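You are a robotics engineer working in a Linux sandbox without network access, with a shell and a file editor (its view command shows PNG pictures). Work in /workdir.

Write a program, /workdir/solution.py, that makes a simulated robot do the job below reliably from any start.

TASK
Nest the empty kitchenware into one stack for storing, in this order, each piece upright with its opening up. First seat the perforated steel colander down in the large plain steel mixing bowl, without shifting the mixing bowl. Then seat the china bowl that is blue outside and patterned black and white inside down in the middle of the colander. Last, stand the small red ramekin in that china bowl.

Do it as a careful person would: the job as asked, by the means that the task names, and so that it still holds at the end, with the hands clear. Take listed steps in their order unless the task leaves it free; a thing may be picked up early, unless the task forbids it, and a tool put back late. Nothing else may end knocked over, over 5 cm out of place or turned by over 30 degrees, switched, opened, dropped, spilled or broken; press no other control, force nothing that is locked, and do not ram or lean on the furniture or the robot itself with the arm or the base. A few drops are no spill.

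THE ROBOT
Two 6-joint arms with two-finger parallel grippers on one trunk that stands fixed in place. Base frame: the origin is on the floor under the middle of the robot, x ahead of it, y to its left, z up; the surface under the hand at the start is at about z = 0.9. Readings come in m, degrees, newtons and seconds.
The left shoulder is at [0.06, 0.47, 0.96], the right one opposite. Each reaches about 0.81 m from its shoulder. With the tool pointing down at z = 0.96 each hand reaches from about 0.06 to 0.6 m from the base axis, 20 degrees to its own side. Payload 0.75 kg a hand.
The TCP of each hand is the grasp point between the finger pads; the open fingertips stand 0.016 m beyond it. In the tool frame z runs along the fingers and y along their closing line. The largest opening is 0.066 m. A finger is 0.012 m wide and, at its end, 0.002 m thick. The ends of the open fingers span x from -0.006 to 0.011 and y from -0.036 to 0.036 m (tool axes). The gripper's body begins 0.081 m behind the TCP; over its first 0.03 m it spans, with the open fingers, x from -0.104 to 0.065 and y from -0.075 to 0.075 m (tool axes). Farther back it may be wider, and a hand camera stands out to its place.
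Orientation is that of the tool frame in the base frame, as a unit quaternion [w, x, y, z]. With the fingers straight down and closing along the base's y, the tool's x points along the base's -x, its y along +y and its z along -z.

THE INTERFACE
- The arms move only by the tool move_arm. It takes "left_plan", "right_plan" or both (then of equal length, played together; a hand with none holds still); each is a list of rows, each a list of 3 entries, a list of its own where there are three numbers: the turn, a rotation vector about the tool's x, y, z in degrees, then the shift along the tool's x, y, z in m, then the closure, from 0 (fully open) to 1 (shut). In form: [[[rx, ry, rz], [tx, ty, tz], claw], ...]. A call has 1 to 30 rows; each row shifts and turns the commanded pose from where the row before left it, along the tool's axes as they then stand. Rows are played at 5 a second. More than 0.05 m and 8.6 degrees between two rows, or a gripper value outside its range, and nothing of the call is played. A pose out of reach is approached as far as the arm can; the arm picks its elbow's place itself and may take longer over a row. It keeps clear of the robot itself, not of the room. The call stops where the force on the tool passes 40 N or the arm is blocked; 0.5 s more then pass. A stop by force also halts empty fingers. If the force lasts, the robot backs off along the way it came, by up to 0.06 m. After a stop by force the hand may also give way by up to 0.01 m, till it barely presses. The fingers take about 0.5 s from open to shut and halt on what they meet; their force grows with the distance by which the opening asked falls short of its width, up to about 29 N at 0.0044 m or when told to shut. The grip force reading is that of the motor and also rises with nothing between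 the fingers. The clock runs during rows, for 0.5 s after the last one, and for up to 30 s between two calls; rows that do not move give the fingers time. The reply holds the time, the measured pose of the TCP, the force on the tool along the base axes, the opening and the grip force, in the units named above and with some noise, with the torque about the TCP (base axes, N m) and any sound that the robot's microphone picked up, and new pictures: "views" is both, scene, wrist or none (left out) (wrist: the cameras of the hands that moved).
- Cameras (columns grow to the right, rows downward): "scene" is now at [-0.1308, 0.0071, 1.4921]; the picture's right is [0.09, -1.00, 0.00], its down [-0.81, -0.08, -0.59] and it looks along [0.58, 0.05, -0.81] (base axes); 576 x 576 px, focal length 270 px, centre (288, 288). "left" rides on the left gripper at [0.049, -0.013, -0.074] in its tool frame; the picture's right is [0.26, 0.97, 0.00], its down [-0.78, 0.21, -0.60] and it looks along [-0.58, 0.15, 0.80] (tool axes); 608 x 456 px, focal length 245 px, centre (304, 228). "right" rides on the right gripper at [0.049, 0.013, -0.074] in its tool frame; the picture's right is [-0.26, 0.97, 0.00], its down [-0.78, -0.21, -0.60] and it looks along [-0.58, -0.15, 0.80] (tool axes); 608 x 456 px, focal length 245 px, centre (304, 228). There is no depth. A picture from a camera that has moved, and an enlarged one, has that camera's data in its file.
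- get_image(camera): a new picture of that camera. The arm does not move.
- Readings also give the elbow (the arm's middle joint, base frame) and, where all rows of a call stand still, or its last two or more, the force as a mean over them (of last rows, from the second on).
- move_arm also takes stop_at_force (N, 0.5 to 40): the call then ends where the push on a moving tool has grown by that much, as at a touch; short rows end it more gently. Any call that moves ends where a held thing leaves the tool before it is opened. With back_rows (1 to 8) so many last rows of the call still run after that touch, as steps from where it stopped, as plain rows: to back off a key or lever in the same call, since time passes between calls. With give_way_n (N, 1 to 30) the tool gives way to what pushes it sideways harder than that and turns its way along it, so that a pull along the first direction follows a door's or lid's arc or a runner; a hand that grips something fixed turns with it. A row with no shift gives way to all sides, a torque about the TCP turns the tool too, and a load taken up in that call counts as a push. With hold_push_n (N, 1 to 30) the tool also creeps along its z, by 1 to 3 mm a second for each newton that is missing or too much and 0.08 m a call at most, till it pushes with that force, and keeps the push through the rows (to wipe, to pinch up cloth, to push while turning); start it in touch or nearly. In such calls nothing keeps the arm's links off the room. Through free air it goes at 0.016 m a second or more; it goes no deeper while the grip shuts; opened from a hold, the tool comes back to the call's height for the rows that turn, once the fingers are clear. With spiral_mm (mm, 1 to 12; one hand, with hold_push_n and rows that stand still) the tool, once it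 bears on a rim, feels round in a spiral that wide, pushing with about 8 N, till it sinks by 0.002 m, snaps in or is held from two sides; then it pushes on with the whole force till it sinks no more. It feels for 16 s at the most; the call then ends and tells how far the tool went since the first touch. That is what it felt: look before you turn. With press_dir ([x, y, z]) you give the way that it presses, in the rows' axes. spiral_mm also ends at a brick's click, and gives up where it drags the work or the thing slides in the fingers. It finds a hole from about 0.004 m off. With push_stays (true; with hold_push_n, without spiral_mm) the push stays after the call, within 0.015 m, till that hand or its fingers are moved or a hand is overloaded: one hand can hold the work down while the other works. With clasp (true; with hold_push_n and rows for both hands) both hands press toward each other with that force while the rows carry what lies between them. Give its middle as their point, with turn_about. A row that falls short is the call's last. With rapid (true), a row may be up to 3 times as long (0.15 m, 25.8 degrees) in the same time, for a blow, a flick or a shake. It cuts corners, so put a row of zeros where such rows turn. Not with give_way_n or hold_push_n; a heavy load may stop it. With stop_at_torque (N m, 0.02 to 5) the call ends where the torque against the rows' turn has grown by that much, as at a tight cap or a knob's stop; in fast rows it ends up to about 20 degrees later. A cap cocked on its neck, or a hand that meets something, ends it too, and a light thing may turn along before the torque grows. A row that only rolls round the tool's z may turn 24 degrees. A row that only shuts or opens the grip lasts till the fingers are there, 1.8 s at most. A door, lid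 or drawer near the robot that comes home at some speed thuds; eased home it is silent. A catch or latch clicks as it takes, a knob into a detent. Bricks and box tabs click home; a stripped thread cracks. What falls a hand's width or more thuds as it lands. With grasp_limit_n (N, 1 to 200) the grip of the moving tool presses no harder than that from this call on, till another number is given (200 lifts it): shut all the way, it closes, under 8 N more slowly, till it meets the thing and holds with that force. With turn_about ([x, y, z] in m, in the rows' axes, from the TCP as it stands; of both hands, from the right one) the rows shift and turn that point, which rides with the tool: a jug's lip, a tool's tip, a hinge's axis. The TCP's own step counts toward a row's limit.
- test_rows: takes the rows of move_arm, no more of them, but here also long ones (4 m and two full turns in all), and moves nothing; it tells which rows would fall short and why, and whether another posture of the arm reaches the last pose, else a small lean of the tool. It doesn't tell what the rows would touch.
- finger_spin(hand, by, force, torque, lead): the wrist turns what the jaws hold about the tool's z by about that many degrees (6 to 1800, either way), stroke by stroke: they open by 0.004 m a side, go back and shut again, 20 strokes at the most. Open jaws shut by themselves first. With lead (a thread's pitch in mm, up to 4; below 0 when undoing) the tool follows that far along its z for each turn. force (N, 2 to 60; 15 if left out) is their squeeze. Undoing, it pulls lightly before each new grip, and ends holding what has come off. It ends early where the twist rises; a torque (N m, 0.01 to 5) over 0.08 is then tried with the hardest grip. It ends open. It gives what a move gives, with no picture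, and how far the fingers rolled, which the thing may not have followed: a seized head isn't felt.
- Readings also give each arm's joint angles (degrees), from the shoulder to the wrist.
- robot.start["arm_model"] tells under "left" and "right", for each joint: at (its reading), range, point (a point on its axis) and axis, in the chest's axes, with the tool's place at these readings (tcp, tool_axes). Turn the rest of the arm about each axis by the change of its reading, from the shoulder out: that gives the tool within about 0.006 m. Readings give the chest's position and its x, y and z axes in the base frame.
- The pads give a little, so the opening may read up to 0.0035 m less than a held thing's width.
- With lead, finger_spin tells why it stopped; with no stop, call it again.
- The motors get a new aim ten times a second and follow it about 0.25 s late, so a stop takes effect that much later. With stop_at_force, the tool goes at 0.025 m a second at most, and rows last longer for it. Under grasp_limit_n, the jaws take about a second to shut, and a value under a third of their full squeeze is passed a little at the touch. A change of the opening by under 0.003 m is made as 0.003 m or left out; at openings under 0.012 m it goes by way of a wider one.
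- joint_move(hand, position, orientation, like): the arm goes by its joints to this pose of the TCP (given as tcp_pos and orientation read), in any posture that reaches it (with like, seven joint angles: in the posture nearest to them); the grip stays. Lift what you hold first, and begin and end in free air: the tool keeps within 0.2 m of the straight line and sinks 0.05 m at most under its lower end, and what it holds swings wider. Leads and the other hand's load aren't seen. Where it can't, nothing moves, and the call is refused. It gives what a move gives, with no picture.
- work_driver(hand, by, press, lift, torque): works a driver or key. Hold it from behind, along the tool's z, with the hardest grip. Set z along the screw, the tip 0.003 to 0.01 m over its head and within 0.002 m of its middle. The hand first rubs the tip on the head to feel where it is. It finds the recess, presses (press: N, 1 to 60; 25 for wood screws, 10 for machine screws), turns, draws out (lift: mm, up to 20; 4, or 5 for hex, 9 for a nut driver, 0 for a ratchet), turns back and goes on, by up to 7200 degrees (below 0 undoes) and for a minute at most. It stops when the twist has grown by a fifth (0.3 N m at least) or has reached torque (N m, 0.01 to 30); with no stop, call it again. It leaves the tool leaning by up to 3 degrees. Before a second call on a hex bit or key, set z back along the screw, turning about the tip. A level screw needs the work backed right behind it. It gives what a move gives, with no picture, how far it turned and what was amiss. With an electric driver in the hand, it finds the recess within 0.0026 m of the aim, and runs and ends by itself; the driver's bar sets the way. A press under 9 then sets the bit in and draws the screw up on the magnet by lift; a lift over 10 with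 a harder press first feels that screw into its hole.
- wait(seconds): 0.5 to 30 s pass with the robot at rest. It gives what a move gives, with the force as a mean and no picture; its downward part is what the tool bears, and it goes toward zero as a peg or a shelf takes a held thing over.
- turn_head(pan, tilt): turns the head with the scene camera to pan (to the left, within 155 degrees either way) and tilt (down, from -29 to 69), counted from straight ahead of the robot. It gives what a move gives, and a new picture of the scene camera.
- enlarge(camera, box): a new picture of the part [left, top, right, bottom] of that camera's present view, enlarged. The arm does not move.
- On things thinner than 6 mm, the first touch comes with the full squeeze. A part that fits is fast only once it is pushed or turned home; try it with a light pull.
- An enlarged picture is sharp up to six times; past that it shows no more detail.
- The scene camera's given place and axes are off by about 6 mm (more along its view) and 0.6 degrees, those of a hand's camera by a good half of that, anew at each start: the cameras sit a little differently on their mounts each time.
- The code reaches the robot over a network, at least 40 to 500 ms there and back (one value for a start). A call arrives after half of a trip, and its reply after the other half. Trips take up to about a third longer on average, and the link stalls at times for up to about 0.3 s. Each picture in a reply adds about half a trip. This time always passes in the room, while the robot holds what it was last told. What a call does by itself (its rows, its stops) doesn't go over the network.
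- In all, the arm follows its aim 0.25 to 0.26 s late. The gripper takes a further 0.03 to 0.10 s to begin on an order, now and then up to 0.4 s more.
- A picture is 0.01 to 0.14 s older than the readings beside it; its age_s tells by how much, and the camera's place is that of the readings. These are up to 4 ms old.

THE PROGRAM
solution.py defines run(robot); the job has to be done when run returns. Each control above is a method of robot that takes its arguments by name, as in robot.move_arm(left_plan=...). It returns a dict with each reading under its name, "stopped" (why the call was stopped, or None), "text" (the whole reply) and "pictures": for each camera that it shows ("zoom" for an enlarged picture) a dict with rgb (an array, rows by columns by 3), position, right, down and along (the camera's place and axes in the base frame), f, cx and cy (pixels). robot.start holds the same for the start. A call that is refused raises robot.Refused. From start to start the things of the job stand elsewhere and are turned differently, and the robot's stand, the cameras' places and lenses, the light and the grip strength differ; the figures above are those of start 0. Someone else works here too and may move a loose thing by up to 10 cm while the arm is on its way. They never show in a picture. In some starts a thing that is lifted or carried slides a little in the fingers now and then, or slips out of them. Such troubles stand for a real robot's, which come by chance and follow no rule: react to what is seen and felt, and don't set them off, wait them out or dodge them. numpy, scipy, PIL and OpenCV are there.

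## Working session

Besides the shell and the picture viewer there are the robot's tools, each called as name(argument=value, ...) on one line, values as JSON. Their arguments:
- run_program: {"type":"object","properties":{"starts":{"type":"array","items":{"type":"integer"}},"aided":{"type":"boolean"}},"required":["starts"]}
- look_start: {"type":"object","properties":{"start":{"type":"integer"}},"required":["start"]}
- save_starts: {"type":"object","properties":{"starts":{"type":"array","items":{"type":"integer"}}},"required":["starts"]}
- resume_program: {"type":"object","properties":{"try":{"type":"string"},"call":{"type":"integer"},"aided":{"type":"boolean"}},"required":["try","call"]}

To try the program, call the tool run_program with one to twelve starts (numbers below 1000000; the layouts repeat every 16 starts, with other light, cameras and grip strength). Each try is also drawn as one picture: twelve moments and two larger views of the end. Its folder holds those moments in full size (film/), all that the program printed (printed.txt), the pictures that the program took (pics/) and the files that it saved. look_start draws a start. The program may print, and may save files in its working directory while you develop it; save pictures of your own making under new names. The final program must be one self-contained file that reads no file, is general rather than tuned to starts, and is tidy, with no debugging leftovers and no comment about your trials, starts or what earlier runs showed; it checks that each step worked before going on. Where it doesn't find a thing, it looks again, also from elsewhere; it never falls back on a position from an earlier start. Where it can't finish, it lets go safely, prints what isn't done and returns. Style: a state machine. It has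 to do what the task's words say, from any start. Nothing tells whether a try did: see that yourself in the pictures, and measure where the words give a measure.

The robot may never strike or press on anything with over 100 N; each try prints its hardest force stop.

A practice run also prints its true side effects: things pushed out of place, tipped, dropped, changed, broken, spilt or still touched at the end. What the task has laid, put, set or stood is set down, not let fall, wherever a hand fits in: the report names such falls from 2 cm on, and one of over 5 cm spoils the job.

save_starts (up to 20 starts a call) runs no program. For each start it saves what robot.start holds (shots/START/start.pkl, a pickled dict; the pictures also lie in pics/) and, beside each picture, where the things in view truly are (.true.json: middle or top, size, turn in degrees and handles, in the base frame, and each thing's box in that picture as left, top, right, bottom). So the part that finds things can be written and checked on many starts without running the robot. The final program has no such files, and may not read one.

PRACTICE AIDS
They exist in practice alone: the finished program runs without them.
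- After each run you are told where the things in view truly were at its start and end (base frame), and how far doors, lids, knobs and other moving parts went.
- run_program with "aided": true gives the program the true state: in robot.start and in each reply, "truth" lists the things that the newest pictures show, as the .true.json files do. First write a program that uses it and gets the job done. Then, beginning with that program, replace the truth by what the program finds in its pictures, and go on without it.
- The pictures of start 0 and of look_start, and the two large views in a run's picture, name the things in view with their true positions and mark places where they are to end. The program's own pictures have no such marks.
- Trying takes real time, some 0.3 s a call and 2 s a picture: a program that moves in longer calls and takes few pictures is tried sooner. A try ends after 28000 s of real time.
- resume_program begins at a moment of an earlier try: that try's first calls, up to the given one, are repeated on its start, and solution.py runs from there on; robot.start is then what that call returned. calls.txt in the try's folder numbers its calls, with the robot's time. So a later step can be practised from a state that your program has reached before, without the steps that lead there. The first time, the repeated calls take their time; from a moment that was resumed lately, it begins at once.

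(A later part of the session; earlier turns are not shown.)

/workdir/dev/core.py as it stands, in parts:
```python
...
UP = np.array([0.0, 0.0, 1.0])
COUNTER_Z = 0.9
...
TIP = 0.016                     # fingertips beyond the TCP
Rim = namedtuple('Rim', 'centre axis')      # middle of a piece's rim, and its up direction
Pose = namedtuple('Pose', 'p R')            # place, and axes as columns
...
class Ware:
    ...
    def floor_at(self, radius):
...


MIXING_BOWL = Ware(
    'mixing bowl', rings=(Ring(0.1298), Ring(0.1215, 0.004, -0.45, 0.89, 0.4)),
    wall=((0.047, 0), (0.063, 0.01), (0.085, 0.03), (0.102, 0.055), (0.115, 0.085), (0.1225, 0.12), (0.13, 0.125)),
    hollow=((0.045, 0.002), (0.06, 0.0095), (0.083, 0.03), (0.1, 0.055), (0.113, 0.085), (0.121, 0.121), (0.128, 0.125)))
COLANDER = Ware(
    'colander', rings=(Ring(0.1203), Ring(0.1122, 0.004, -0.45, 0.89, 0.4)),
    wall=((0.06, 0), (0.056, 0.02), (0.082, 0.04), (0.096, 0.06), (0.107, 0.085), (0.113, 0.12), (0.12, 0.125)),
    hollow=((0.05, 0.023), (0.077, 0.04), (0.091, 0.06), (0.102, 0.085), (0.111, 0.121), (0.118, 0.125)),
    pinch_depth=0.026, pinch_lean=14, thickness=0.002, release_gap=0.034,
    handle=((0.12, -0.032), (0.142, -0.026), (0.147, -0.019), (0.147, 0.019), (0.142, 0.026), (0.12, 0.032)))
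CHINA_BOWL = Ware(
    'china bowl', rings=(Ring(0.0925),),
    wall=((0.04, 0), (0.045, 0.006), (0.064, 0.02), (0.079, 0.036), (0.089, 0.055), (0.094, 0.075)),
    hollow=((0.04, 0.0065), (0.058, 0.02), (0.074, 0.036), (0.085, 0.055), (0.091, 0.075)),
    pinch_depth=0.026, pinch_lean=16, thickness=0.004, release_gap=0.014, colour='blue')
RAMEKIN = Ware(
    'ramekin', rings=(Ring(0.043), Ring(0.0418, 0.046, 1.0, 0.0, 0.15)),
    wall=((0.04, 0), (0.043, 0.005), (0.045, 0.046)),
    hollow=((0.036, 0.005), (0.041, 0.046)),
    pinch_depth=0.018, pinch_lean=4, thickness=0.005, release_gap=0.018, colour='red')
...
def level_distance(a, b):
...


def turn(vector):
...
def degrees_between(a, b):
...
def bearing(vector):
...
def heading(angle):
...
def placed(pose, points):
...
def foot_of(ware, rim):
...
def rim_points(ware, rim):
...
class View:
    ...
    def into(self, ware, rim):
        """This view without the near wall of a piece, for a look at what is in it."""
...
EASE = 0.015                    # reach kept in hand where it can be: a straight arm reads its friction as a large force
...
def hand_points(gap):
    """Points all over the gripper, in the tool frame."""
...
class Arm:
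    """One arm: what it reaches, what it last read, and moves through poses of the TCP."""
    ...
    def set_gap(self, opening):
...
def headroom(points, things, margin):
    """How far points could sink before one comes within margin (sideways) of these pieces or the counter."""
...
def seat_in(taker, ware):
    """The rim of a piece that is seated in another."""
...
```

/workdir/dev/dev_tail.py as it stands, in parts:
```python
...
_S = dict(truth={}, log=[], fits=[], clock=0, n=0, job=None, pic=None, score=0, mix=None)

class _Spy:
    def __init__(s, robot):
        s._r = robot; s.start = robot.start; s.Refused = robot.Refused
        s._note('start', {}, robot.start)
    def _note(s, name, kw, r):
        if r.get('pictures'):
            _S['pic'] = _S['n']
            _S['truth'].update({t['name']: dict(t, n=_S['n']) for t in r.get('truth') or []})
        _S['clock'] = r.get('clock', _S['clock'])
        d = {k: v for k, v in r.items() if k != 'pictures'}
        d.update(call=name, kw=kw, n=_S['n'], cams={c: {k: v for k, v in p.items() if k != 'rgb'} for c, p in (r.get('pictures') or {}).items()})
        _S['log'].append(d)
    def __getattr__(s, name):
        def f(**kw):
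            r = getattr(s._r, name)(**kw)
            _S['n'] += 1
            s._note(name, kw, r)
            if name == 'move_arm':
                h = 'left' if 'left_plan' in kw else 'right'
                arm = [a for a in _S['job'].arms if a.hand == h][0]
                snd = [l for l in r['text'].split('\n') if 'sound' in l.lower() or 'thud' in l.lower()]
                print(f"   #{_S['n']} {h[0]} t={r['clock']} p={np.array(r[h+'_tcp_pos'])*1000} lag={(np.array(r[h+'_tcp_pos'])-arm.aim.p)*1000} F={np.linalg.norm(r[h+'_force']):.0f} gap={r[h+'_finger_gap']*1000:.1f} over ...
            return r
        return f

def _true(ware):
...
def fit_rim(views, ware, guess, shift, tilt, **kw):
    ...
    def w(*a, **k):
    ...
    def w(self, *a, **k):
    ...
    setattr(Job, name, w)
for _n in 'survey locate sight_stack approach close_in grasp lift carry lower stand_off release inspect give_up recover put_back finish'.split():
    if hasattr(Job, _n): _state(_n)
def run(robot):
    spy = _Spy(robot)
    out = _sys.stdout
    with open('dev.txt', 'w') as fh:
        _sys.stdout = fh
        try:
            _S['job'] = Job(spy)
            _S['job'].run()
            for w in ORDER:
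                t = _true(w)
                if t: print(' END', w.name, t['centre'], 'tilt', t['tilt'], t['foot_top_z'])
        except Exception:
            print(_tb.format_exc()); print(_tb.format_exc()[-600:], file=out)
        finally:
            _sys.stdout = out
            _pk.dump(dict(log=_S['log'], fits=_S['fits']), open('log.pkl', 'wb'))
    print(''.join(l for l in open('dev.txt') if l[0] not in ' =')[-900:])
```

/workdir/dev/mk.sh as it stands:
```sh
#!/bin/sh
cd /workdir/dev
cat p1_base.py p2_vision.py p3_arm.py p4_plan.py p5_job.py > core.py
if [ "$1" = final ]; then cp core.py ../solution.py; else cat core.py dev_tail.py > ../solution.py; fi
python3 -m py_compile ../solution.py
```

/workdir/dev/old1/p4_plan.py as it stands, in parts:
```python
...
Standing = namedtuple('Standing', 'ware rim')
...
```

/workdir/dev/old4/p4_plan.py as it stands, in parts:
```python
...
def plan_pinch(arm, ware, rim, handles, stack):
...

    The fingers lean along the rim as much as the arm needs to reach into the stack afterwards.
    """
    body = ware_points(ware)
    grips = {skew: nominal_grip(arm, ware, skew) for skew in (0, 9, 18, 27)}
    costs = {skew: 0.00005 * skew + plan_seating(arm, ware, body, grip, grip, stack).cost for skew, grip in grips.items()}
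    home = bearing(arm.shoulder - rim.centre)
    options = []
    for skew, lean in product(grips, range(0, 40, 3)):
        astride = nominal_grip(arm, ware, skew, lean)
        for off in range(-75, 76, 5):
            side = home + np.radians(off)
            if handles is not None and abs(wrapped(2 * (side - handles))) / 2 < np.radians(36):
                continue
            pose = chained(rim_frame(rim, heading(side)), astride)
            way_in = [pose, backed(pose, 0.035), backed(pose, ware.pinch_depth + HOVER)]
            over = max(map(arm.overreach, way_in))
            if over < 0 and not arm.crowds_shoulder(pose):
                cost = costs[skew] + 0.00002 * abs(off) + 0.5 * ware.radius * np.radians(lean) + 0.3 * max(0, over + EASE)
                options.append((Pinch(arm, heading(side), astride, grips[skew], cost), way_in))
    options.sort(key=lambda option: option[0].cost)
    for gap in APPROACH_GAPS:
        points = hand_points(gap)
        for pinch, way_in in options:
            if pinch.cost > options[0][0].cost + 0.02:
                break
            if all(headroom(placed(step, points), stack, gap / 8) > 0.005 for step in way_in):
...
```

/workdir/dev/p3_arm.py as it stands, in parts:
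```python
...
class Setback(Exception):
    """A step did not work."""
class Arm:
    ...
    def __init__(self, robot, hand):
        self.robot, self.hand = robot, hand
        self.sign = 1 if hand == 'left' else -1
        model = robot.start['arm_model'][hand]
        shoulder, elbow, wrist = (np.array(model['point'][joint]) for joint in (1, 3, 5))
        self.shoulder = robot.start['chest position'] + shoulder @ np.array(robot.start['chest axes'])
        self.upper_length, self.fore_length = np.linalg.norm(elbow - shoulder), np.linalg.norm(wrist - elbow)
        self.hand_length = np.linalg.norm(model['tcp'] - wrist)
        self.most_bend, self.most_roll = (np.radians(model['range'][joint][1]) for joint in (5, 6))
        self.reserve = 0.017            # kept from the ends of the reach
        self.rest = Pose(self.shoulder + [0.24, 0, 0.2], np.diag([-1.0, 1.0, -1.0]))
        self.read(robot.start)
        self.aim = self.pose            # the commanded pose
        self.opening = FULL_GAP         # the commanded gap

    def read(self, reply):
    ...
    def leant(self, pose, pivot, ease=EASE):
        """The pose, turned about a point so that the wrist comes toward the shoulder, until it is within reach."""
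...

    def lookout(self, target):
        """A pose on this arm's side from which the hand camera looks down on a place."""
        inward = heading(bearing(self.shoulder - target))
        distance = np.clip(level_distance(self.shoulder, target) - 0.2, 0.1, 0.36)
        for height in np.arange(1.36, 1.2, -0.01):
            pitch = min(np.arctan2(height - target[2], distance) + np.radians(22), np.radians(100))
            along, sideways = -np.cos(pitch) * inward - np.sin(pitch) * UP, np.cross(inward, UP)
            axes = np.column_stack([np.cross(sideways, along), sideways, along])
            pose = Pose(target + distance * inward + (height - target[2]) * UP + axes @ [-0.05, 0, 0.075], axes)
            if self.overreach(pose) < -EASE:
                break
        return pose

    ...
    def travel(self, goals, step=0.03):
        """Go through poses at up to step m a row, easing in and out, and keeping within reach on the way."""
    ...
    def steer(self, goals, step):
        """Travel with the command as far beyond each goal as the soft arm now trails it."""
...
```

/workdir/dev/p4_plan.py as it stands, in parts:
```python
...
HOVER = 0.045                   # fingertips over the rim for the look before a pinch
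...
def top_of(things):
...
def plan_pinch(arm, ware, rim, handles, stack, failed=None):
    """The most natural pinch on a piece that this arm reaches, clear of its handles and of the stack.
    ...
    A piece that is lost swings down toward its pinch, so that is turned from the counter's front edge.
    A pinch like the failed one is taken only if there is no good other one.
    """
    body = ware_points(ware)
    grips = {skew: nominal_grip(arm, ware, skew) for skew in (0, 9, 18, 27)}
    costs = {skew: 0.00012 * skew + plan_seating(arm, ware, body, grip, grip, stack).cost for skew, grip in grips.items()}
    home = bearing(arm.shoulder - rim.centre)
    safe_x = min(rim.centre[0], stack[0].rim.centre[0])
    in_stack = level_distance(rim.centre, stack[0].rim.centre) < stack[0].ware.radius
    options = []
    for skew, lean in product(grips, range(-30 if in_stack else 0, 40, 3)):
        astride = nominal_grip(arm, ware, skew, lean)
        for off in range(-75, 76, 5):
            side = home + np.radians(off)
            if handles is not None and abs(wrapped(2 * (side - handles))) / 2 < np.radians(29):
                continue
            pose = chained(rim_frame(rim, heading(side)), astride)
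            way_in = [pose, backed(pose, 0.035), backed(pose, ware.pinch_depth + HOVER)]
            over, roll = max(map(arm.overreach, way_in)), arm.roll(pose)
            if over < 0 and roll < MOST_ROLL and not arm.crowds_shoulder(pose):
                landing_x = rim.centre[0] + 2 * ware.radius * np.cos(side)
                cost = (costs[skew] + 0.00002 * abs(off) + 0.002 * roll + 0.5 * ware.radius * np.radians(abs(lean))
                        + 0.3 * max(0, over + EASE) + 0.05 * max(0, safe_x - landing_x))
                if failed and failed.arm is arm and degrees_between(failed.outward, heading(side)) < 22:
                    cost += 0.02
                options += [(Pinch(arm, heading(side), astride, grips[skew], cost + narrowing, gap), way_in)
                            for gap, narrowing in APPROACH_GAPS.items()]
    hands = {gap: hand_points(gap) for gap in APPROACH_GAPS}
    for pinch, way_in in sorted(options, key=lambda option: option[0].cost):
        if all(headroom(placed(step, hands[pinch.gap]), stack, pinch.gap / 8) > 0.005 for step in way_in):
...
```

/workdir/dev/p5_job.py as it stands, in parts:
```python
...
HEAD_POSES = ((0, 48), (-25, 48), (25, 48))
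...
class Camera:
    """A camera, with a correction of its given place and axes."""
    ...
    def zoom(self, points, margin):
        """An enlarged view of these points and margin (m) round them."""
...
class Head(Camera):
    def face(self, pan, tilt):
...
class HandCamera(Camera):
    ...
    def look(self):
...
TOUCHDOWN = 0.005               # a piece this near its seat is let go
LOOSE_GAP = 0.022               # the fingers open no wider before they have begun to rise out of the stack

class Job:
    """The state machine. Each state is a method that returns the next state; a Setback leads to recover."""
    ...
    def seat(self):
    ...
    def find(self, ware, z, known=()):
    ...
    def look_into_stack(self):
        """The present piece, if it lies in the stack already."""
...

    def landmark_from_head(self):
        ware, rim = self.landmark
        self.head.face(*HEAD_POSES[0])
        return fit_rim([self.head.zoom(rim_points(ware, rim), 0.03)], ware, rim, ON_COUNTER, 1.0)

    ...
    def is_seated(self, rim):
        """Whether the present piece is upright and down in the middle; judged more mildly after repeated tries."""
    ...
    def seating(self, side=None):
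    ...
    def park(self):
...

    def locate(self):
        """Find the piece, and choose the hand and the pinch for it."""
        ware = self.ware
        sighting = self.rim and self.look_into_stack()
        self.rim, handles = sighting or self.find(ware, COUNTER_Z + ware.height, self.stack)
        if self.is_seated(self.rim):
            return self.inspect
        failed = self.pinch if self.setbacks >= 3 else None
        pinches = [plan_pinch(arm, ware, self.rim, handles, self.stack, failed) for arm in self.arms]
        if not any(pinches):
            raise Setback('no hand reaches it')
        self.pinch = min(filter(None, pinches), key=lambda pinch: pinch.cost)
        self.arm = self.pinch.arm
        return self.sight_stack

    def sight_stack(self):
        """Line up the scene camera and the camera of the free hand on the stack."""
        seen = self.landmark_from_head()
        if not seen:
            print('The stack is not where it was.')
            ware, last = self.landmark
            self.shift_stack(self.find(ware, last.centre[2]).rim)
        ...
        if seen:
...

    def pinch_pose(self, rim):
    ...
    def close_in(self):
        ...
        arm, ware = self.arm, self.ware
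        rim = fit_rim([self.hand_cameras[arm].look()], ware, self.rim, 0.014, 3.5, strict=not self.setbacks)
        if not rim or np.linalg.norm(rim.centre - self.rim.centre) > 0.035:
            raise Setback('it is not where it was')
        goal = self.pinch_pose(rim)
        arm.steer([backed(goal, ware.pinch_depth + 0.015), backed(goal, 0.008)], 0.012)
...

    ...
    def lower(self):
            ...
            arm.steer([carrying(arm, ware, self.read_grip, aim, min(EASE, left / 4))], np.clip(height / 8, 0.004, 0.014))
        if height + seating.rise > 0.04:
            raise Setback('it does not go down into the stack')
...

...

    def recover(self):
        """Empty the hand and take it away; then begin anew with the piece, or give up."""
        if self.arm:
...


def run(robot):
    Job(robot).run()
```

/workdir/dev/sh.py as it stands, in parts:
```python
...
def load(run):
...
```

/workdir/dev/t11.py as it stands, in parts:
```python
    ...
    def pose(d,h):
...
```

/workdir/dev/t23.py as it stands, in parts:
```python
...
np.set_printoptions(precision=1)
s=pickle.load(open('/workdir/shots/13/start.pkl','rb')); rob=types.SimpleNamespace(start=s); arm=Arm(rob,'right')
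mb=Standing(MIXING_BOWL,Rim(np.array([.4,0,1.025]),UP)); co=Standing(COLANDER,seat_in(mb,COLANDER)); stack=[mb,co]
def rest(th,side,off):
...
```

```bash
cd /workdir/dev; python3 - <<'E'
p=open('p5_job.py').read()
old=p[p.index("    def locate(self):"):p.index("    def sight_stack(self):")]
new='''    def locate(self):
        """Find the piece, and choose the hand and the pinch for it."""
        ware = self.ware
        sighting = self.rim and self.look_into_stack()
        self.rim, handles = sighting or self.find(ware, COUNTER_Z + ware.height, self.stack)
        if self.is_seated(self.rim):
            return self.inspect
        if sighting and ware is not COLANDER:
            return self.straighten
        failed = self.pinch if self.setbacks >= 3 else None
        pinches = [plan_pinch(arm, ware, self.rim, handles, self.stack, failed) for arm in self.arms]
        if not any(pinches):
            raise Setback('no hand reaches it')
        self.pinch = min(filter(None, pinches), key=lambda pinch: pinch.cost)
        self.arm = self.pinch.arm
        return self.sight_stack

'''
p=p.replace(old,new)
p=p.replace('''    def recover(self):
''','''    def straighten(self):
        """Draw a piece that lies crooked in the stack to the middle, with the fingertips on its floor."""
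        ware = self.ware
        arm = self.arm = min(self.arms, key=lambda arm: level_distance(arm.shoulder, self.seat.centre))
        start, end = (foot_of(ware, rim) + ware.floor_at(0) * rim.axis for rim in (self.rim, self.seat))
        hover = arm.pointing(np.r_[start[:2], top_of(self.stack) + HOVER])
        arm.opening = TIPS_GAP
        arm.travel([arm.leant(Pose(hover.p + 0.04 * UP, hover.R), hover.p), hover])
        seen = fit_rim([self.hand_cameras[arm].look().into(*self.landmark)], ware, self.rim, 0.014, 3.5)
        if not seen or np.linalg.norm(seen.centre - self.rim.centre) > 0.035:
            raise Setback('it does not show from the hand')
        offset = foot_of(ware, seen) - foot_of(ware, self.rim)
        for points, step in (([start + 0.06 * UP, start + 0.015 * UP], 0.012), ([start - PRESS * UP, end - PRESS * UP], 0.003)):
            arm.steer([arm.pointing(point + offset) for point in points], step)
        arm.travel([arm.pointing(end + offset + 0.06 * UP), hover], 0.012)
        return self.release

    def recover(self):
''')
p=p.replace("LOOSE_GAP = 0.022 ","TIPS_GAP = 0.004               # of fingers that are used to push\nPRESS = 0.005                   # how far they are aimed beyond what they push on\nLOOSE_GAP = 0.022 ")
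open('p5_job.py','w').write(p)
p=open('p3_arm.py').read()
p=p.replace('''    def lookout(self, target):
''','''    def pointing(self, point):
        """The pose with the fingertips at a point and the fingers as steep as the reach allows."""
        return self.leant(Pose(point + TIP * UP, turn(bearing(point - self.shoulder) * UP) @ self.rest.R), point)

    def lookout(self, target):
''')
open('p3_arm.py','w').write(p)
p=open('p4_plan.py').read()
p=p.replace("""    in_stack = level_distance(rim.centre, stack[0].rim.centre) < stack[0].ware.radius
""","")
p=p.replace("range(-30 if in_stack else 0, 40, 3)","range(0, 40, 3)").replace("np.radians(abs(lean))","np.radians(lean)")
open('p4_plan.py','w').write(p)

d=open('dev_tail.py').read()
d=d.replace("stand_off release","straighten release")
d=d.replace("""            _S['job'] = Job(spy)
""","""            if 'arm_model' not in spy.start:
                print('RESUME', list(spy.start))
                spy.start = dict(_START0, **spy.start)
            _S['job'] = Job(spy)
            if spy.start['clock'] > 1: _preset(_S['job'], spy)
""")
d=d.replace("def run(robot):\n    spy","""def _preset(job, spy):
    job.head.face(*HEAD_POSES[0])
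    def tr(w): return Rim(np.array(_true(w)['centre']) + w.height / 2 * UP, UP)
    seen = fit_rim([job.head.zoom(rim_points(COLANDER, tr(COLANDER)), 0.03)], COLANDER, tr(COLANDER), 0.01, 2.0)
    job.stack = [Standing(MIXING_BOWL, Rim(np.r_[seen.centre[:2], 1.025], UP)), Standing(COLANDER, seen)]
    job.ware, job.rim, job.setbacks = CHINA_BOWL, tr(CHINA_BOWL), 1
    job.survey = job.next_piece

def run(robot):
    spy""")
open('dev_tail.py','w').write(d)
E
python3 - <<'E'
import pickle
s=pickle.load(open('/workdir/shots/13/start.pkl','rb'))
d=open('/workdir/dev/dev_tail.py').read()
import numpy as np
def plain(x):
    if isinstance(x,dict): return {k:plain(v) for k,v in x.items()}
    if isinstance(x,np.ndarray): return x.tolist()
    if isinstance(x,(list,tuple)): return [plain(v) for v in x]
    return x
d=d.replace("class _Spy:","_START0 = "+repr({'arm_model':plain(s['arm_model'])})+"\n\nclass _Spy:")
open('/workdir/dev/dev_tail.py','w').write(d)
E
./mk.sh
```

```text
(no output)
```

resume_program(try="010_start29", call=61, aided=true)

```text
start 29: the program ran to its end; ended at 253 s after 87 calls; force stops 0; side effects: none; picture: runs/013_start29/film.png
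truly, at the start (base frame, m): colander middle [0.41, 0.28, 0.962], turned -90.0 degrees; steel mixing bowl middle [0.4, 0.0, 0.962], turned -90.0 degrees; serving bowl middle [0.379, -0.328, 0.937], turned 103.0 degrees; ramekin middle [0.568, -0.256, 0.923], turned -26.0 degrees; pork rind middle [0.555, -0.475, 0.946], turned -72.0 degrees; pork rind middle [0.581, -0.476, 0.957], turned -104.0 degrees; hot plate knob middle [0.57, 0.487, 0.942], turned to -90.0 degrees (shut -90.0, open 90.0); pork rind middle [0.567, -0.46, 0.932], turned -95.0 degrees; pork rind middle [0.581, -0.485, 0.939], turned -68.0 degrees; pork rind middle [0.586, -0.43, 0.934], turned -150.0 degrees; pork rind middle [0.587, -0.517, 0.931], turned -36.0 degrees; pork rind middle [0.6, -0.529, 0.95], turned -49.0 degrees; pork rind middle [0.604, -0.441, 0.945], turned -147.0 degrees; pork rind middle [0.608, -0.417, 0.948], turned -142.0 degrees; pork rind middle [0.604, -0.464, 0.933], turned -166.0 degrees; pork rind middle [0.621, -0.493, 0.958], turned 22.0 degrees
truly, at the end (base frame, m): colander middle [0.4, 0.0, 0.974], turned -76.0 degrees; steel mixing bowl middle [0.4, 0.0, 0.962], turned -88.0 degrees; serving bowl middle [0.398, 0.0, 0.971], turned 25.0 degrees; ramekin middle [0.399, 0.001, 0.963], turned -41.0 degrees; pork rind middle [0.555, -0.475, 0.946], turned -72.0 degrees; pork rind middle [0.581, -0.476, 0.957], turned -104.0 degrees; hot plate knob middle [0.57, 0.487, 0.942], turned to -90.0 degrees (shut -90.0, open 90.0); pork rind middle [0.581, -0.485, 0.939], turned -68.0 degrees; pork rind middle [0.587, -0.517, 0.931], turned -36.0 degrees; pork rind middle [0.6, -0.529, 0.95], turned -49.0 degrees; pork rind middle [0.604, -0.441, 0.945], turned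 -147.0 degrees; pork rind middle [0.604, -0.464, 0.933], turned -166.0 degrees; pork rind middle [0.621, -0.493, 0.958], turned 22.0 degrees; pork rind middle [0.614, -0.508, 0.941], turned -25.0 degrees; pork rind middle [0.619, -0.48, 0.941], turned 174.0 degrees; large glass bowl middle [0.615, -0.475, 0.938], turned -90.0 degrees
truly, parts that move: hot plate knob turns from -90 (shut) to 90 (open) degrees: -90 at the start, -90 to -90 on the way, -90 at the end; left table drawer slides from 0 (shut) to 340 (open) mm: 0 at the start, 0 to 0 on the way, 0 at the end; middle table drawer slides from 0 (shut) to 340 (open) mm: 0 at the start, 0 to 0 on the way, 0 at the end; right table drawer slides from 0 (shut) to 340 (open) mm: 0 at the start, 0 to 0 on the way, 0 at the end; blender pulse button slides from 0 (shut) to 3 (open) mm: -0 at the start, -0 to -0 on the way, -0 at the end; blender speed dial turns from -60 (shut) to 60 (open) degrees: -60 at the start, -60 to -60 on the way, -60 at the end
ramekin: a move ended early: stopped in row 8 (right hand): the held thing left the tool; the commanded pose is now the measured one
ramekin: a move ended early: stopped in row 13 (right hand): the held thing left the tool; the commanded pose is now the measured one
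All pieces are nested.
```

```bash
cd /workdir; cut -c1-200 runs/013_start29/dev.txt | head -60; python3 - <<'E'
import pickle, numpy as np
L=pickle.load(open('runs/013_start29/log.pkl','rb'))['log']
for x in L[:16]:
    if x['call']=='move_arm':
        print(x['n'],x['right_force'],[(t['name'][:5],t['centre'],t['tilt']) for t in x.get('truth') or [] if t['name'] in('serving bowl','steel mixing bowl','colander')])
E
```

```text
   #2 fit col s s=0.78 move=[-10.7  -4.7  -2.9] axis=[-3.  -0.9] err=[-7.5 -3.7 -2.8] true=[400.  -1. 974.] tilt 3
== locate china bowl t=97.6
   #4 fit chi s s=0.99 move=[-16.4 -11.1   8.7] axis=[15.3 11.3] err=[-5.9 -3.5 -2.9] true=[374. -19. 983.] tilt 19
== straighten china bowl t=99.4
   #5 r t=104.2 p=[ 354.6  -35.8 1101.3] lag=[-2.4 -3.1 -0.6] F=22 gap=4.0 over=-16 
   #6 fit chi r s=0.99 move=[9.8 6.4 1.7] axis=[14.3 11.8] err=[ 4.6  2.5 -1.3] true=[374. -19. 983.] tilt 19
   #7 r t=107.9 p=[369.  -22.9 984.3] lag=[-3.7 -1.9  0.4] F=4 gap=4.0 over=-16 
   #8 r t=113.4 p=[401.9  -1.5 954. ] lag=[-5.6 -2.3  4. ] F=22 gap=4.0 over=-15 
   #9 r t=117.3 p=[ 358.1  -31.3 1077.5] lag=[  1.1   1.4 -24.4] F=9 gap=4.0 over=-16 
== release china bowl t=117.3
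   #10 r t=119.6 p=[ 347.9  -43.2 1144.7] lag=[-3.  -2.2 -1.8] F=31 gap=4.0 over=3 
   #11 r t=120.9 p=[ 351.4  -37.5 1121.7] lag=[  0.7   3.9 -17.9] F=31 gap=4.0 over=-18 
   #12 r t=124.2 p=[ 302.6 -470.9 1157.6] lag=[ 2.5 -0.9 -2.1] F=8 gap=4.0 over=-43 
== inspect china bowl t=124.2
   #13 fit chi s s=0.93 move=[-5.  -0.2 -1. ] axis=[-3.1 -0.7] err=[-6.5 -3.7 -2.6] true=[398.   0. 971.] tilt 3
   #13 fit col s s=0.77 move=[0.2 0.2 0.4] axis=[-2.7 -0.9] err=[-7.6 -4.5 -2.4] true=[400.   0. 974.] tilt 3
== locate ramekin t=124.2
   #15 fit ram s s=0.95 move=[ 2.4  1.8 -1.4] axis=[0.6 0.3] err=[-10.8  -2.3  -1.4] true=[ 568. -256.  923.] tilt 0
      colour_match 1.00
      plan_pinch right -157 [r 43 d 18 [ 4. -0.]] gap 0.046 cost 3.1
== sight_stack ramekin t=125.9
   #17 fit col s s=0.80 move=[ 0.1  0.  -0.3] axis=[-2.9 -0.9] err=[-7.3 -4.5 -2.7] true=[400.   0. 974.] tilt 3
   #18 l t=133.4 p=[ 230.   226.9 1302.9] lag=[ 0.8  0.9 -2.6] F=21 gap=66.1 over=-25 
   #19 fit col l s=0.69 move=[21.4  5.8  5.3] axis=[-5.6 -0.1] err=[17.1  0.3  3.2] true=[400.   0. 974.] tilt 3
   #20 fit col l s=0.82 move=[ 0.7 -0.5 -0.4] axis=[-4.6 -0.8] err=[16.8  0.7  2.7] true=[400.   0. 974.] tilt 3
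== approach ramekin t=133.4
   #21 r t=138.6 p=[ 511.7 -277.8 1012.1] lag=[-0.8 -1.8  5.3] F=8 gap=46.4 over=-51 
== close_in ramekin t=138.6
   #22 fit ram r s=0.99 move=[16.3 -2.1 -0.4] axis=[-0.9  1.6] err=[ 4.3 -4.3 -0.4] true=[ 568. -256.  923.] tilt 0
   #23 r t=141.3 p=[ 532.3 -274.9  951.2] lag=[-0.7 -0.2  5. ] F=8 gap=46.4 over=-58 
   #24 r t=142.8 p=[ 532.1 -275.4  943.6] lag=[-1.4  0.9  5.2] F=9 gap=46.4 over=-60 
== grasp ramekin t=142.8
   #25 r t=144.9 p=[ 532.8 -276.   943.1] lag=[-0.7  0.3  4.7] F=18 gap=5.6 over=-60 
== lift ramekin t=144.9
   #26 r t=147.7 p=[ 530.6 -278.8 1024.8] lag=[  45.1   17.3 -100.1] F=17 gap=0.0 over=-16 stopped in row 8 (right hand): the held thing left the tool; the commanded pose is now the measured one
ramekin: a move ended early: stopped in row 8 (right hand): the held thing left the tool; the commanded pose is now the measured one
== recover ramekin t=147.7
   #27 r t=149.6 p=[ 529.8 -279.1 1024.8] lag=[-0.8 -0.3  0. ] F=10 gap=18.0 over=-25 
   #28 r t=151.9 p=[ 526.7 -279.8 1076. ] lag=[-2.  -0.5  5.2] F=32 gap=18.0 over=-4 
   #29 r t=153.8 p=[ 525.7 -279.6 1131.3] lag=[ 1.8  1.7 -9.2] F=30 gap=18.0 over=-17 
   #30 r t=157.1 p=[ 302.5 -469.9 1160. ] lag=[2.4 0.1 0.3] F=15 gap=18.0 over=-43 
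   #31 l t=160.2 p=[ 298.3  471.6 1161.1] lag=[-1.8  1.6  1.4] F=7 gap=66.1 over=-43 
== locate ramekin t=160.2
   #33 fit ram s s=0.39 FAIL move=[-19.7   0.3 -19. ] axis=[-1.3 -0.5] err=[-172.9  257.2   18.4] true=[ 547. -260.  923.] tilt 0
   #33 fit ram s s=0.39 FAIL move=[-17.9   0.2 -21.1] axis=[-1.8 -0.5] err=[-170.8  257.2   16.3] true=[ 547. -260.  923.] tilt 0
   #35 fit ram s s=0.94 move=[ 1.1  2.6 -1.2] axis=[0.8 0.6] err=[-11.2  -2.6  -1.2] true=[ 547. -260.  923.] tilt 0
      colour_match 1.00
      plan_pinch right -156 [r 43 d 18 [ 4. -0.]] gap 0.046 cost 3.1
== sight_stack ramekin t=163.3
   #37 fit col s s=0.80 move=[ 0.   0.  -0.3] axis=[-2.9 -0.9] err=[-7.2 -4.5 -2.7] true=[400.   0. 974.] tilt 3
   #38 l t=170.7 p=[ 229.2  228.8 1303.9] lag=[-0.   2.8 -1.6] F=20 gap=66.1 over=-25 
   #39 fit col l s=0.65 move=[19.4  7.7  6.6] axis=[-5.9 -0.6] err=[15.5  2.9  4.5] true=[400.   0. 974.] tilt 3
   #40 fit col l s=0.79 move=[ 2.9 -2.3 -1.2] axis=[-4.6 -0.7] err=[17.1  0.8  3.1] true=[400.   0. 974.] tilt 3
== approach ramekin t=170.7
   #41 r t=175.7 p=[ 491.2 -281.9 1017.6] lag=[-0.5 -1.2 10.8] F=8 gap=46.1 over=-69 
== close_in ramekin t=175.7
   #42 fit ram r s=0.99 move=[16.1 -2.6  0.3] axis=[-0.7  0.8] err=[ 4.  -4.8  0.3] true=[ 547. -260.  923.] tilt 0
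   #43 r t=178.4 p=[ 512.7 -279.   952.4] lag=[ 1.   1.5 11.1] F=9 gap=46.1 over=-77 
   #44 r t=179.9 p=[ 511.1 -281.1  941.7] lag=[0.3 1.9 8.7] F=9 gap=46.1 over=-82 
== grasp ramekin t=179.9
5 [-10.6, -15.8, -10.6] [('colan', [0.4, -0.001, 0.974], 3), ('steel', [0.4, 0.0, 0.962], 0), ('servi', [0.374, -0.019, 0.983], 19)]
7 [-1.1, -0.5, 3.5] [('colan', [0.4, -0.001, 0.974], 3), ('steel', [0.4, 0.0, 0.962], 0), ('servi', [0.374, -0.019, 0.983], 19)]
8 [-13.9, -16.4, 2.8] [('colan', [0.4, 0.0, 0.974], 3), ('steel', [0.4, 0.0, 0.962], 0), ('servi', [0.398, 0.0, 0.971], 3)]
9 [0.9, 0.0, -9.3] [('colan', [0.4, 0.0, 0.974], 3), ('steel', [0.4, 0.0, 0.962], 0), ('servi', [0.398, 0.0, 0.971], 3)]
10 [-13.5, -22.0, -17.1] [('colan', [0.4, 0.0, 0.974], 3), ('steel', [0.4, 0.0, 0.962], 0), ('servi', [0.398, 0.0, 0.971], 3)]
11 [15.6, 23.3, 14.3] [('colan', [0.4, 0.0, 0.974], 3), ('steel', [0.4, 0.0, 0.962], 0), ('servi', [0.398, 0.0, 0.971], 3)]
12 [7.6, 2.4, 2.1] [('colan', [0.4, 0.0, 0.974], 3), ('steel', [0.4, 0.0, 0.962], 0), ('servi', [0.398, 0.0, 0.971], 3)]
```

```bash
cd /workdir/dev; cat > t32.py <<'E'
from tools import *
import types, core
from core import *
np.set_printoptions(precision=1,suppress=True)
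s=pickle.load(open('/workdir/shots/14/start.pkl','rb'))
rob=types.SimpleNamespace(start=s); arms=[Arm(rob,h) for h in ('left','right')]
H=hand_points(.004); H=H[H[:,2]<TIP-.015]
for x,y in ((.35,0),(.4,-.1),(.4,0),(.45,0),(.45,.05),(.5,0)):
    stack=[Standing(MIXING_BOWL,Rim(np.array([x,y,1.025]),UP))]
    for w in (COLANDER,CHINA_BOWL): stack.append(Standing(w,seat_in(stack[-1],w)))
    arm=min(arms,key=lambda a:level_distance(a.shoulder,stack[0].rim.centre))
    end=foot_of(*stack[-1])+.0065*UP; home=heading(bearing(arm.shoulder-end))
    for off in (-.03,0,.03):
        pt=end+off*home+abs(off)/3*UP; out=[]
        for ease in (EASE,0):
          for roll in (0,30,60,90,120,150):
            R=turn((bearing(pt-arm.shoulder)+np.radians(roll)*arm.sign)*UP)@arm.rest.R
            po=arm.leant(Pose(pt+TIP*UP,R),pt,ease)
            out.append(f"{headroom(placed(po,H),stack,.003)*1000:4.0f}")
          out.append(f"lean {degrees_between(-po.R[:,2],UP):.0f} roll {arm.roll(po):.2f} |")
        print(x,y,off,*out)
E
OMP_NUM_THREADS=1 python3 t32.py
```

```text
0.35 0 -0.03   23   23   23   19    7   -1 lean 12 roll 0.86 |   24   24   24   22   14   11 lean 8 roll 0.86 |
0.35 0 0   15   15   15   14   10    8 lean 4 roll 0.86 |   16   16   16   16   16   16 lean 0 roll 0.86 |
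0.35 0 0.03   21   20   13   13   13   22 lean 0 roll 0.86 |   21   20   13   13   13   22 lean 0 roll 0.86 |
0.4 -0.1 -0.03   24   22   13   13   13   20 lean 0 roll 0.86 |   24   22   13   13   13   20 lean 0 roll 0.86 |
0.4 -0.1 0   16   16   16   16   16   16 lean 0 roll 0.86 |   16   16   16   16   16   16 lean 0 roll 0.86 |
0.4 -0.1 0.03   21   20   13   13   13   22 lean 0 roll 0.86 |   21   20   13   13   13   22 lean 0 roll 0.86 |
0.4 0 -0.03   22   21   21   12   -7  -19 lean 19 roll 0.86 |   23   22   22   16    1   -8 lean 15 roll 0.86 |
0.4 0 0   14   13   10   10   -2   -8 lean 11 roll 0.86 |   15   14   14   13    5    1 lean 7 roll 0.86 |
0.4 0 0.03   19    9    4    4    4    9 lean 4 roll 0.86 |   21   20   13   13   13   22 lean 0 roll 0.86 |
0.45 0 -0.03   19    9   -1   -1  -24  -40 lean 27 roll 0.86 |   20   19   16    8  -15  -29 lean 23 roll 0.86 |
0.45 0 0   -4   -6  -20  -20  -20  -25 lean 19 roll 0.86 |    2    1    6    6   -9  -18 lean 15 roll 0.86 |
0.45 0 0.03  -10  -12   -9   -9   -9   -4 lean 12 roll 0.86 |   -2   -3   -2   -2   -2    1 lean 8 roll 0.86 |
0.45 0.05 -0.03   22   21   21   13   -5  -16 lean 18 roll 0.86 |   23   22   23   17    3   -6 lean 14 roll 0.86 |
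0.45 0.05 0   14   14   13   11    2   -4 lean 9 roll 0.86 |   15   15   15   14    9    6 lean 5 roll 0.86 |
0.45 0.05 0.03   20   18    8    8    8   19 lean 2 roll 0.86 |   21   20   13   13   13   22 lean 0 roll 0.86 |
0.5 0 -0.03   -9  -15  -27  -27  -44  -65 lean 36 roll 0.86 |    5   -8  -19  -19  -35  -54 lean 32 roll 0.86 |
0.5 0 0  -25  -33  -45  -45  -45  -45 lean 27 roll 0.86 |  -11  -18  -35  -35  -35  -35 lean 23 roll 0.86 |
0.5 0 0.03  -23  -24  -23  -23  -23  -16 lean 20 roll 0.86 |  -17  -18  -15  -15  -15  -10 lean 16 roll 0.86 |
```

```bash
cd /workdir/dev; python3 - <<'E'
p=open('p5_job.py').read()
old=p[p.index("    def straighten(self):"):p.index("    def recover(self):")]
new='''    def straighten(self):
        """Draw a piece that lies crooked in the stack to the middle, with the fingertips on its floor."""
        ware = self.ware
        arm = self.arm = min(self.arms, key=lambda arm: level_distance(arm.shoulder, self.seat.centre))
        start, end = (foot_of(ware, rim) + ware.floor_at(0) * rim.axis for rim in (self.rim, self.seat))
        for point in (start, end):
            if headroom(placed(arm.pointing(point), hand_points(TIPS_GAP)), self.stack, 0.0) < -PRESS:
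                raise Setback('it lies crooked where no hand fits in')
        hover, above = (arm.pointing(np.r_[start[:2], top_of(self.stack) + rise], EASE) for rise in (HOVER, 0.085))
        arm.opening = TIPS_GAP
        arm.travel([above, hover])
        offset = foot_of(ware, self.rim_from_hand()) - foot_of(ware, self.rim)
        start, end = start + offset, end + offset
        arm.steer([arm.pointing(start + rise * UP) for rise in (0.06, 0.015)], 0.012)
        arm.steer([arm.pointing(point - PRESS * UP) for point in (start, end)], 0.003)
        arm.travel([arm.pointing(end + 0.06 * UP), above], 0.012)
        arm.park()
        return self.inspect

'''
p=p.replace(old,new)
old=p[p.index("        rim = fit_rim([self.hand_cameras[arm].look()], ware, self.rim, 0.014"):p.index("        goal = self.pinch_pose(rim)")]
p=p.replace(old,"        rim = self.rim_from_hand()\n")
p=p.replace('''    def landmark_from_head(self):
''','''    def rim_from_hand(self):
        """The present piece, as the camera of the hand that hovers over it places it."""
        view = self.hand_cameras[self.arm].look()
        rim = fit_rim([view], self.ware, self.rim, 0.014, 3.5, strict=not self.setbacks)
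        if not rim or np.linalg.norm(rim.centre - self.rim.centre) > 0.035:
            raise Setback('it is not where it was')
        return rim

    def landmark_from_head(self):
''')
p=p.replace("if height + seating.rise > 0.04:","if height + seating.rise > MOST_DROP:")
p=p.replace("TIPS_GAP = 0.004               # of","MOST_DROP = 0.045               # where the hand fits no deeper into the stack, it is let go up to this high\nTIPS_GAP = 0.004                # of")
open('p5_job.py','w').write(p)
p=open('p3_arm.py').read()
old=p[p.index("    def pointing(self, point):"):p.index("    def lookout(self")]
p=p.replace(old,'''    def pointing(self, point, ease=EASE / 3):
        """The pose with the fingertips at a point and the fingers as steep as the reach allows."""
        upright = turn(bearing(point - self.shoulder) * UP) @ self.rest.R
        return self.leant(Pose(point + TIP * UP, upright), point, ease)

''')
open('p3_arm.py','w').write(p)
E
./mk.sh; sed -n '/def close_in/,/def grasp/p' p5_job.py
```

```text
    def close_in(self):
        """Find the rim with the hand camera and put the fingers astride it."""
        arm, ware = self.arm, self.ware
        rim = self.rim_from_hand()
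        goal = self.pinch_pose(rim)
        arm.steer([backed(goal, ware.pinch_depth + 0.015), backed(goal, 0.008)], 0.012)
        arm.steer([goal], 0.006)
        if np.linalg.norm(arm.pose.p - goal.p) > 0.012:
            raise Setback('the fingers did not get round its rim')
        self.grip = self.pinch.grip
        self.read_grip = Pose(self.grip.p + (rim.centre - self.rim.centre) * UP, self.grip.R)
        return self.grasp

    def grasp(self):
```

resume_program(try="010_start29", call=61, aided=true)

```text
start 29: the program ran to its end; ended at 252 s after 85 calls; force stops 0; side effects: none; picture: runs/014_start29/film.png
truly, at the start (base frame, m): colander middle [0.41, 0.28, 0.962], turned -90.0 degrees; steel mixing bowl middle [0.4, 0.0, 0.962], turned -90.0 degrees; serving bowl middle [0.379, -0.328, 0.937], turned 103.0 degrees; ramekin middle [0.568, -0.256, 0.923], turned -26.0 degrees; pork rind middle [0.555, -0.475, 0.946], turned -72.0 degrees; pork rind middle [0.581, -0.476, 0.957], turned -104.0 degrees; hot plate knob middle [0.57, 0.487, 0.942], turned to -90.0 degrees (shut -90.0, open 90.0); pork rind middle [0.567, -0.46, 0.932], turned -95.0 degrees; pork rind middle [0.581, -0.485, 0.939], turned -68.0 degrees; pork rind middle [0.586, -0.43, 0.934], turned -150.0 degrees; pork rind middle [0.587, -0.517, 0.931], turned -36.0 degrees; pork rind middle [0.6, -0.529, 0.95], turned -49.0 degrees; pork rind middle [0.604, -0.441, 0.945], turned -147.0 degrees; pork rind middle [0.608, -0.417, 0.948], turned -142.0 degrees; pork rind middle [0.604, -0.464, 0.933], turned -166.0 degrees; pork rind middle [0.621, -0.493, 0.958], turned 22.0 degrees
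truly, at the end (base frame, m): colander middle [0.4, 0.0, 0.974], turned -76.0 degrees; steel mixing bowl middle [0.4, 0.0, 0.962], turned -88.0 degrees; serving bowl middle [0.397, 0.0, 0.971], turned 25.0 degrees; ramekin middle [0.397, 0.001, 0.962], turned -20.0 degrees; pork rind middle [0.555, -0.475, 0.946], turned -72.0 degrees; pork rind middle [0.581, -0.476, 0.957], turned -104.0 degrees; pork rind middle [0.567, -0.46, 0.932], turned -95.0 degrees; hot plate knob middle [0.57, 0.487, 0.942], turned to -90.0 degrees (shut -90.0, open 90.0); pork rind middle [0.581, -0.485, 0.939], turned -68.0 degrees; pork rind middle [0.587, -0.517, 0.931], turned -36.0 degrees; pork rind middle [0.6, -0.529, 0.95], turned -49.0 degrees; pork rind middle [0.604, -0.441, 0.945], turned -147.0 degrees; pork rind middle [0.604, -0.464, 0.933], turned -166.0 degrees; pork rind middle [0.621, -0.493, 0.958], turned 22.0 degrees; pork rind middle [0.614, -0.508, 0.941], turned -25.0 degrees; pork rind middle [0.619, -0.48, 0.941], turned 174.0 degrees
truly, parts that move: hot plate knob turns from -90 (shut) to 90 (open) degrees: -90 at the start, -90 to -90 on the way, -90 at the end; blender pulse button slides from 0 (shut) to 3 (open) mm: -0 at the start, -0 to -0 on the way, -0 at the end; middle table drawer slides from 0 (shut) to 340 (open) mm: 0 at the start, 0 to 0 on the way, 0 at the end; left table drawer slides from 0 (shut) to 340 (open) mm: 0 at the start, 0 to 0 on the way, 0 at the end; right table drawer slides from 0 (shut) to 340 (open) mm: 0 at the start, 0 to 0 on the way, 0 at the end; blender speed dial turns from -60 (shut) to 60 (open) degrees: -60 at the start, -60 to -60 on the way, -60 at the end
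ramekin: a move ended early: stopped in row 7 (right hand): the held thing left the tool; the commanded pose is now the measured one
ramekin: a move ended early: stopped in row 8 (right hand): the held thing left the tool; the commanded pose is now the measured one
All pieces are nested.
```

```bash
cd /workdir/dev; cp dev_tail.py dev_tail_plain.py; python3 - <<'E'
d=open('dev_tail.py').read()
d=d.replace("def run(robot):\n    spy",'''def _faults(job, spy):
    t = {x['name']: x['centre'] for x in spy.start['truth']}
    key = round(t['ramekin'][0], 3)
    fault = {.579: 'head blind', .603: 'all blind', .668: 'put back', .644: 'crooked 0', .652: 'crooked 1', .643: 'crooked 2', .696: 'crooked 3'}.get(key)
    print('FAULT', fault)
    if fault in ('head blind', 'all blind'):
        ex = Camera.examine
        Camera.examine = lambda self, ware, *a: None if ware is RAMEKIN and (fault == 'all blind' or self.name == 'scene') else ex(self, ware, *a)
    if fault == 'put back':
        rel = Job.release; done = set()
        def release(self):
            if self.ware not in done:
                done.add(self.ware); raise Setback('FAULT')
            return rel(self)
        Job.release = release
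    if fault and fault.startswith('crooked'):
        low = Job.lower; done = set(); k = int(fault[-1])
        def lower(self):
            if self.ware is CHINA_BOWL and not done:
                done.add(1)
                d = heading(np.radians([20, 130, 250, 300][k]))
                self.arm.steer([Pose(self.arm.pose.p + 0.032 * d, self.arm.pose.R)], 0.01)
                self.arm.set_gap(0.03)
                raise Setback('FAULT')
            return low(self)
        Job.lower = lower

def run(robot):
    spy''')
d=d.replace("            _S['job'].run()","            _faults(_S['job'], spy)\n            _S['job'].run()")
open('dev_tail.py','w').write(d)
E
./mk.sh
```

```text
(no output)
```

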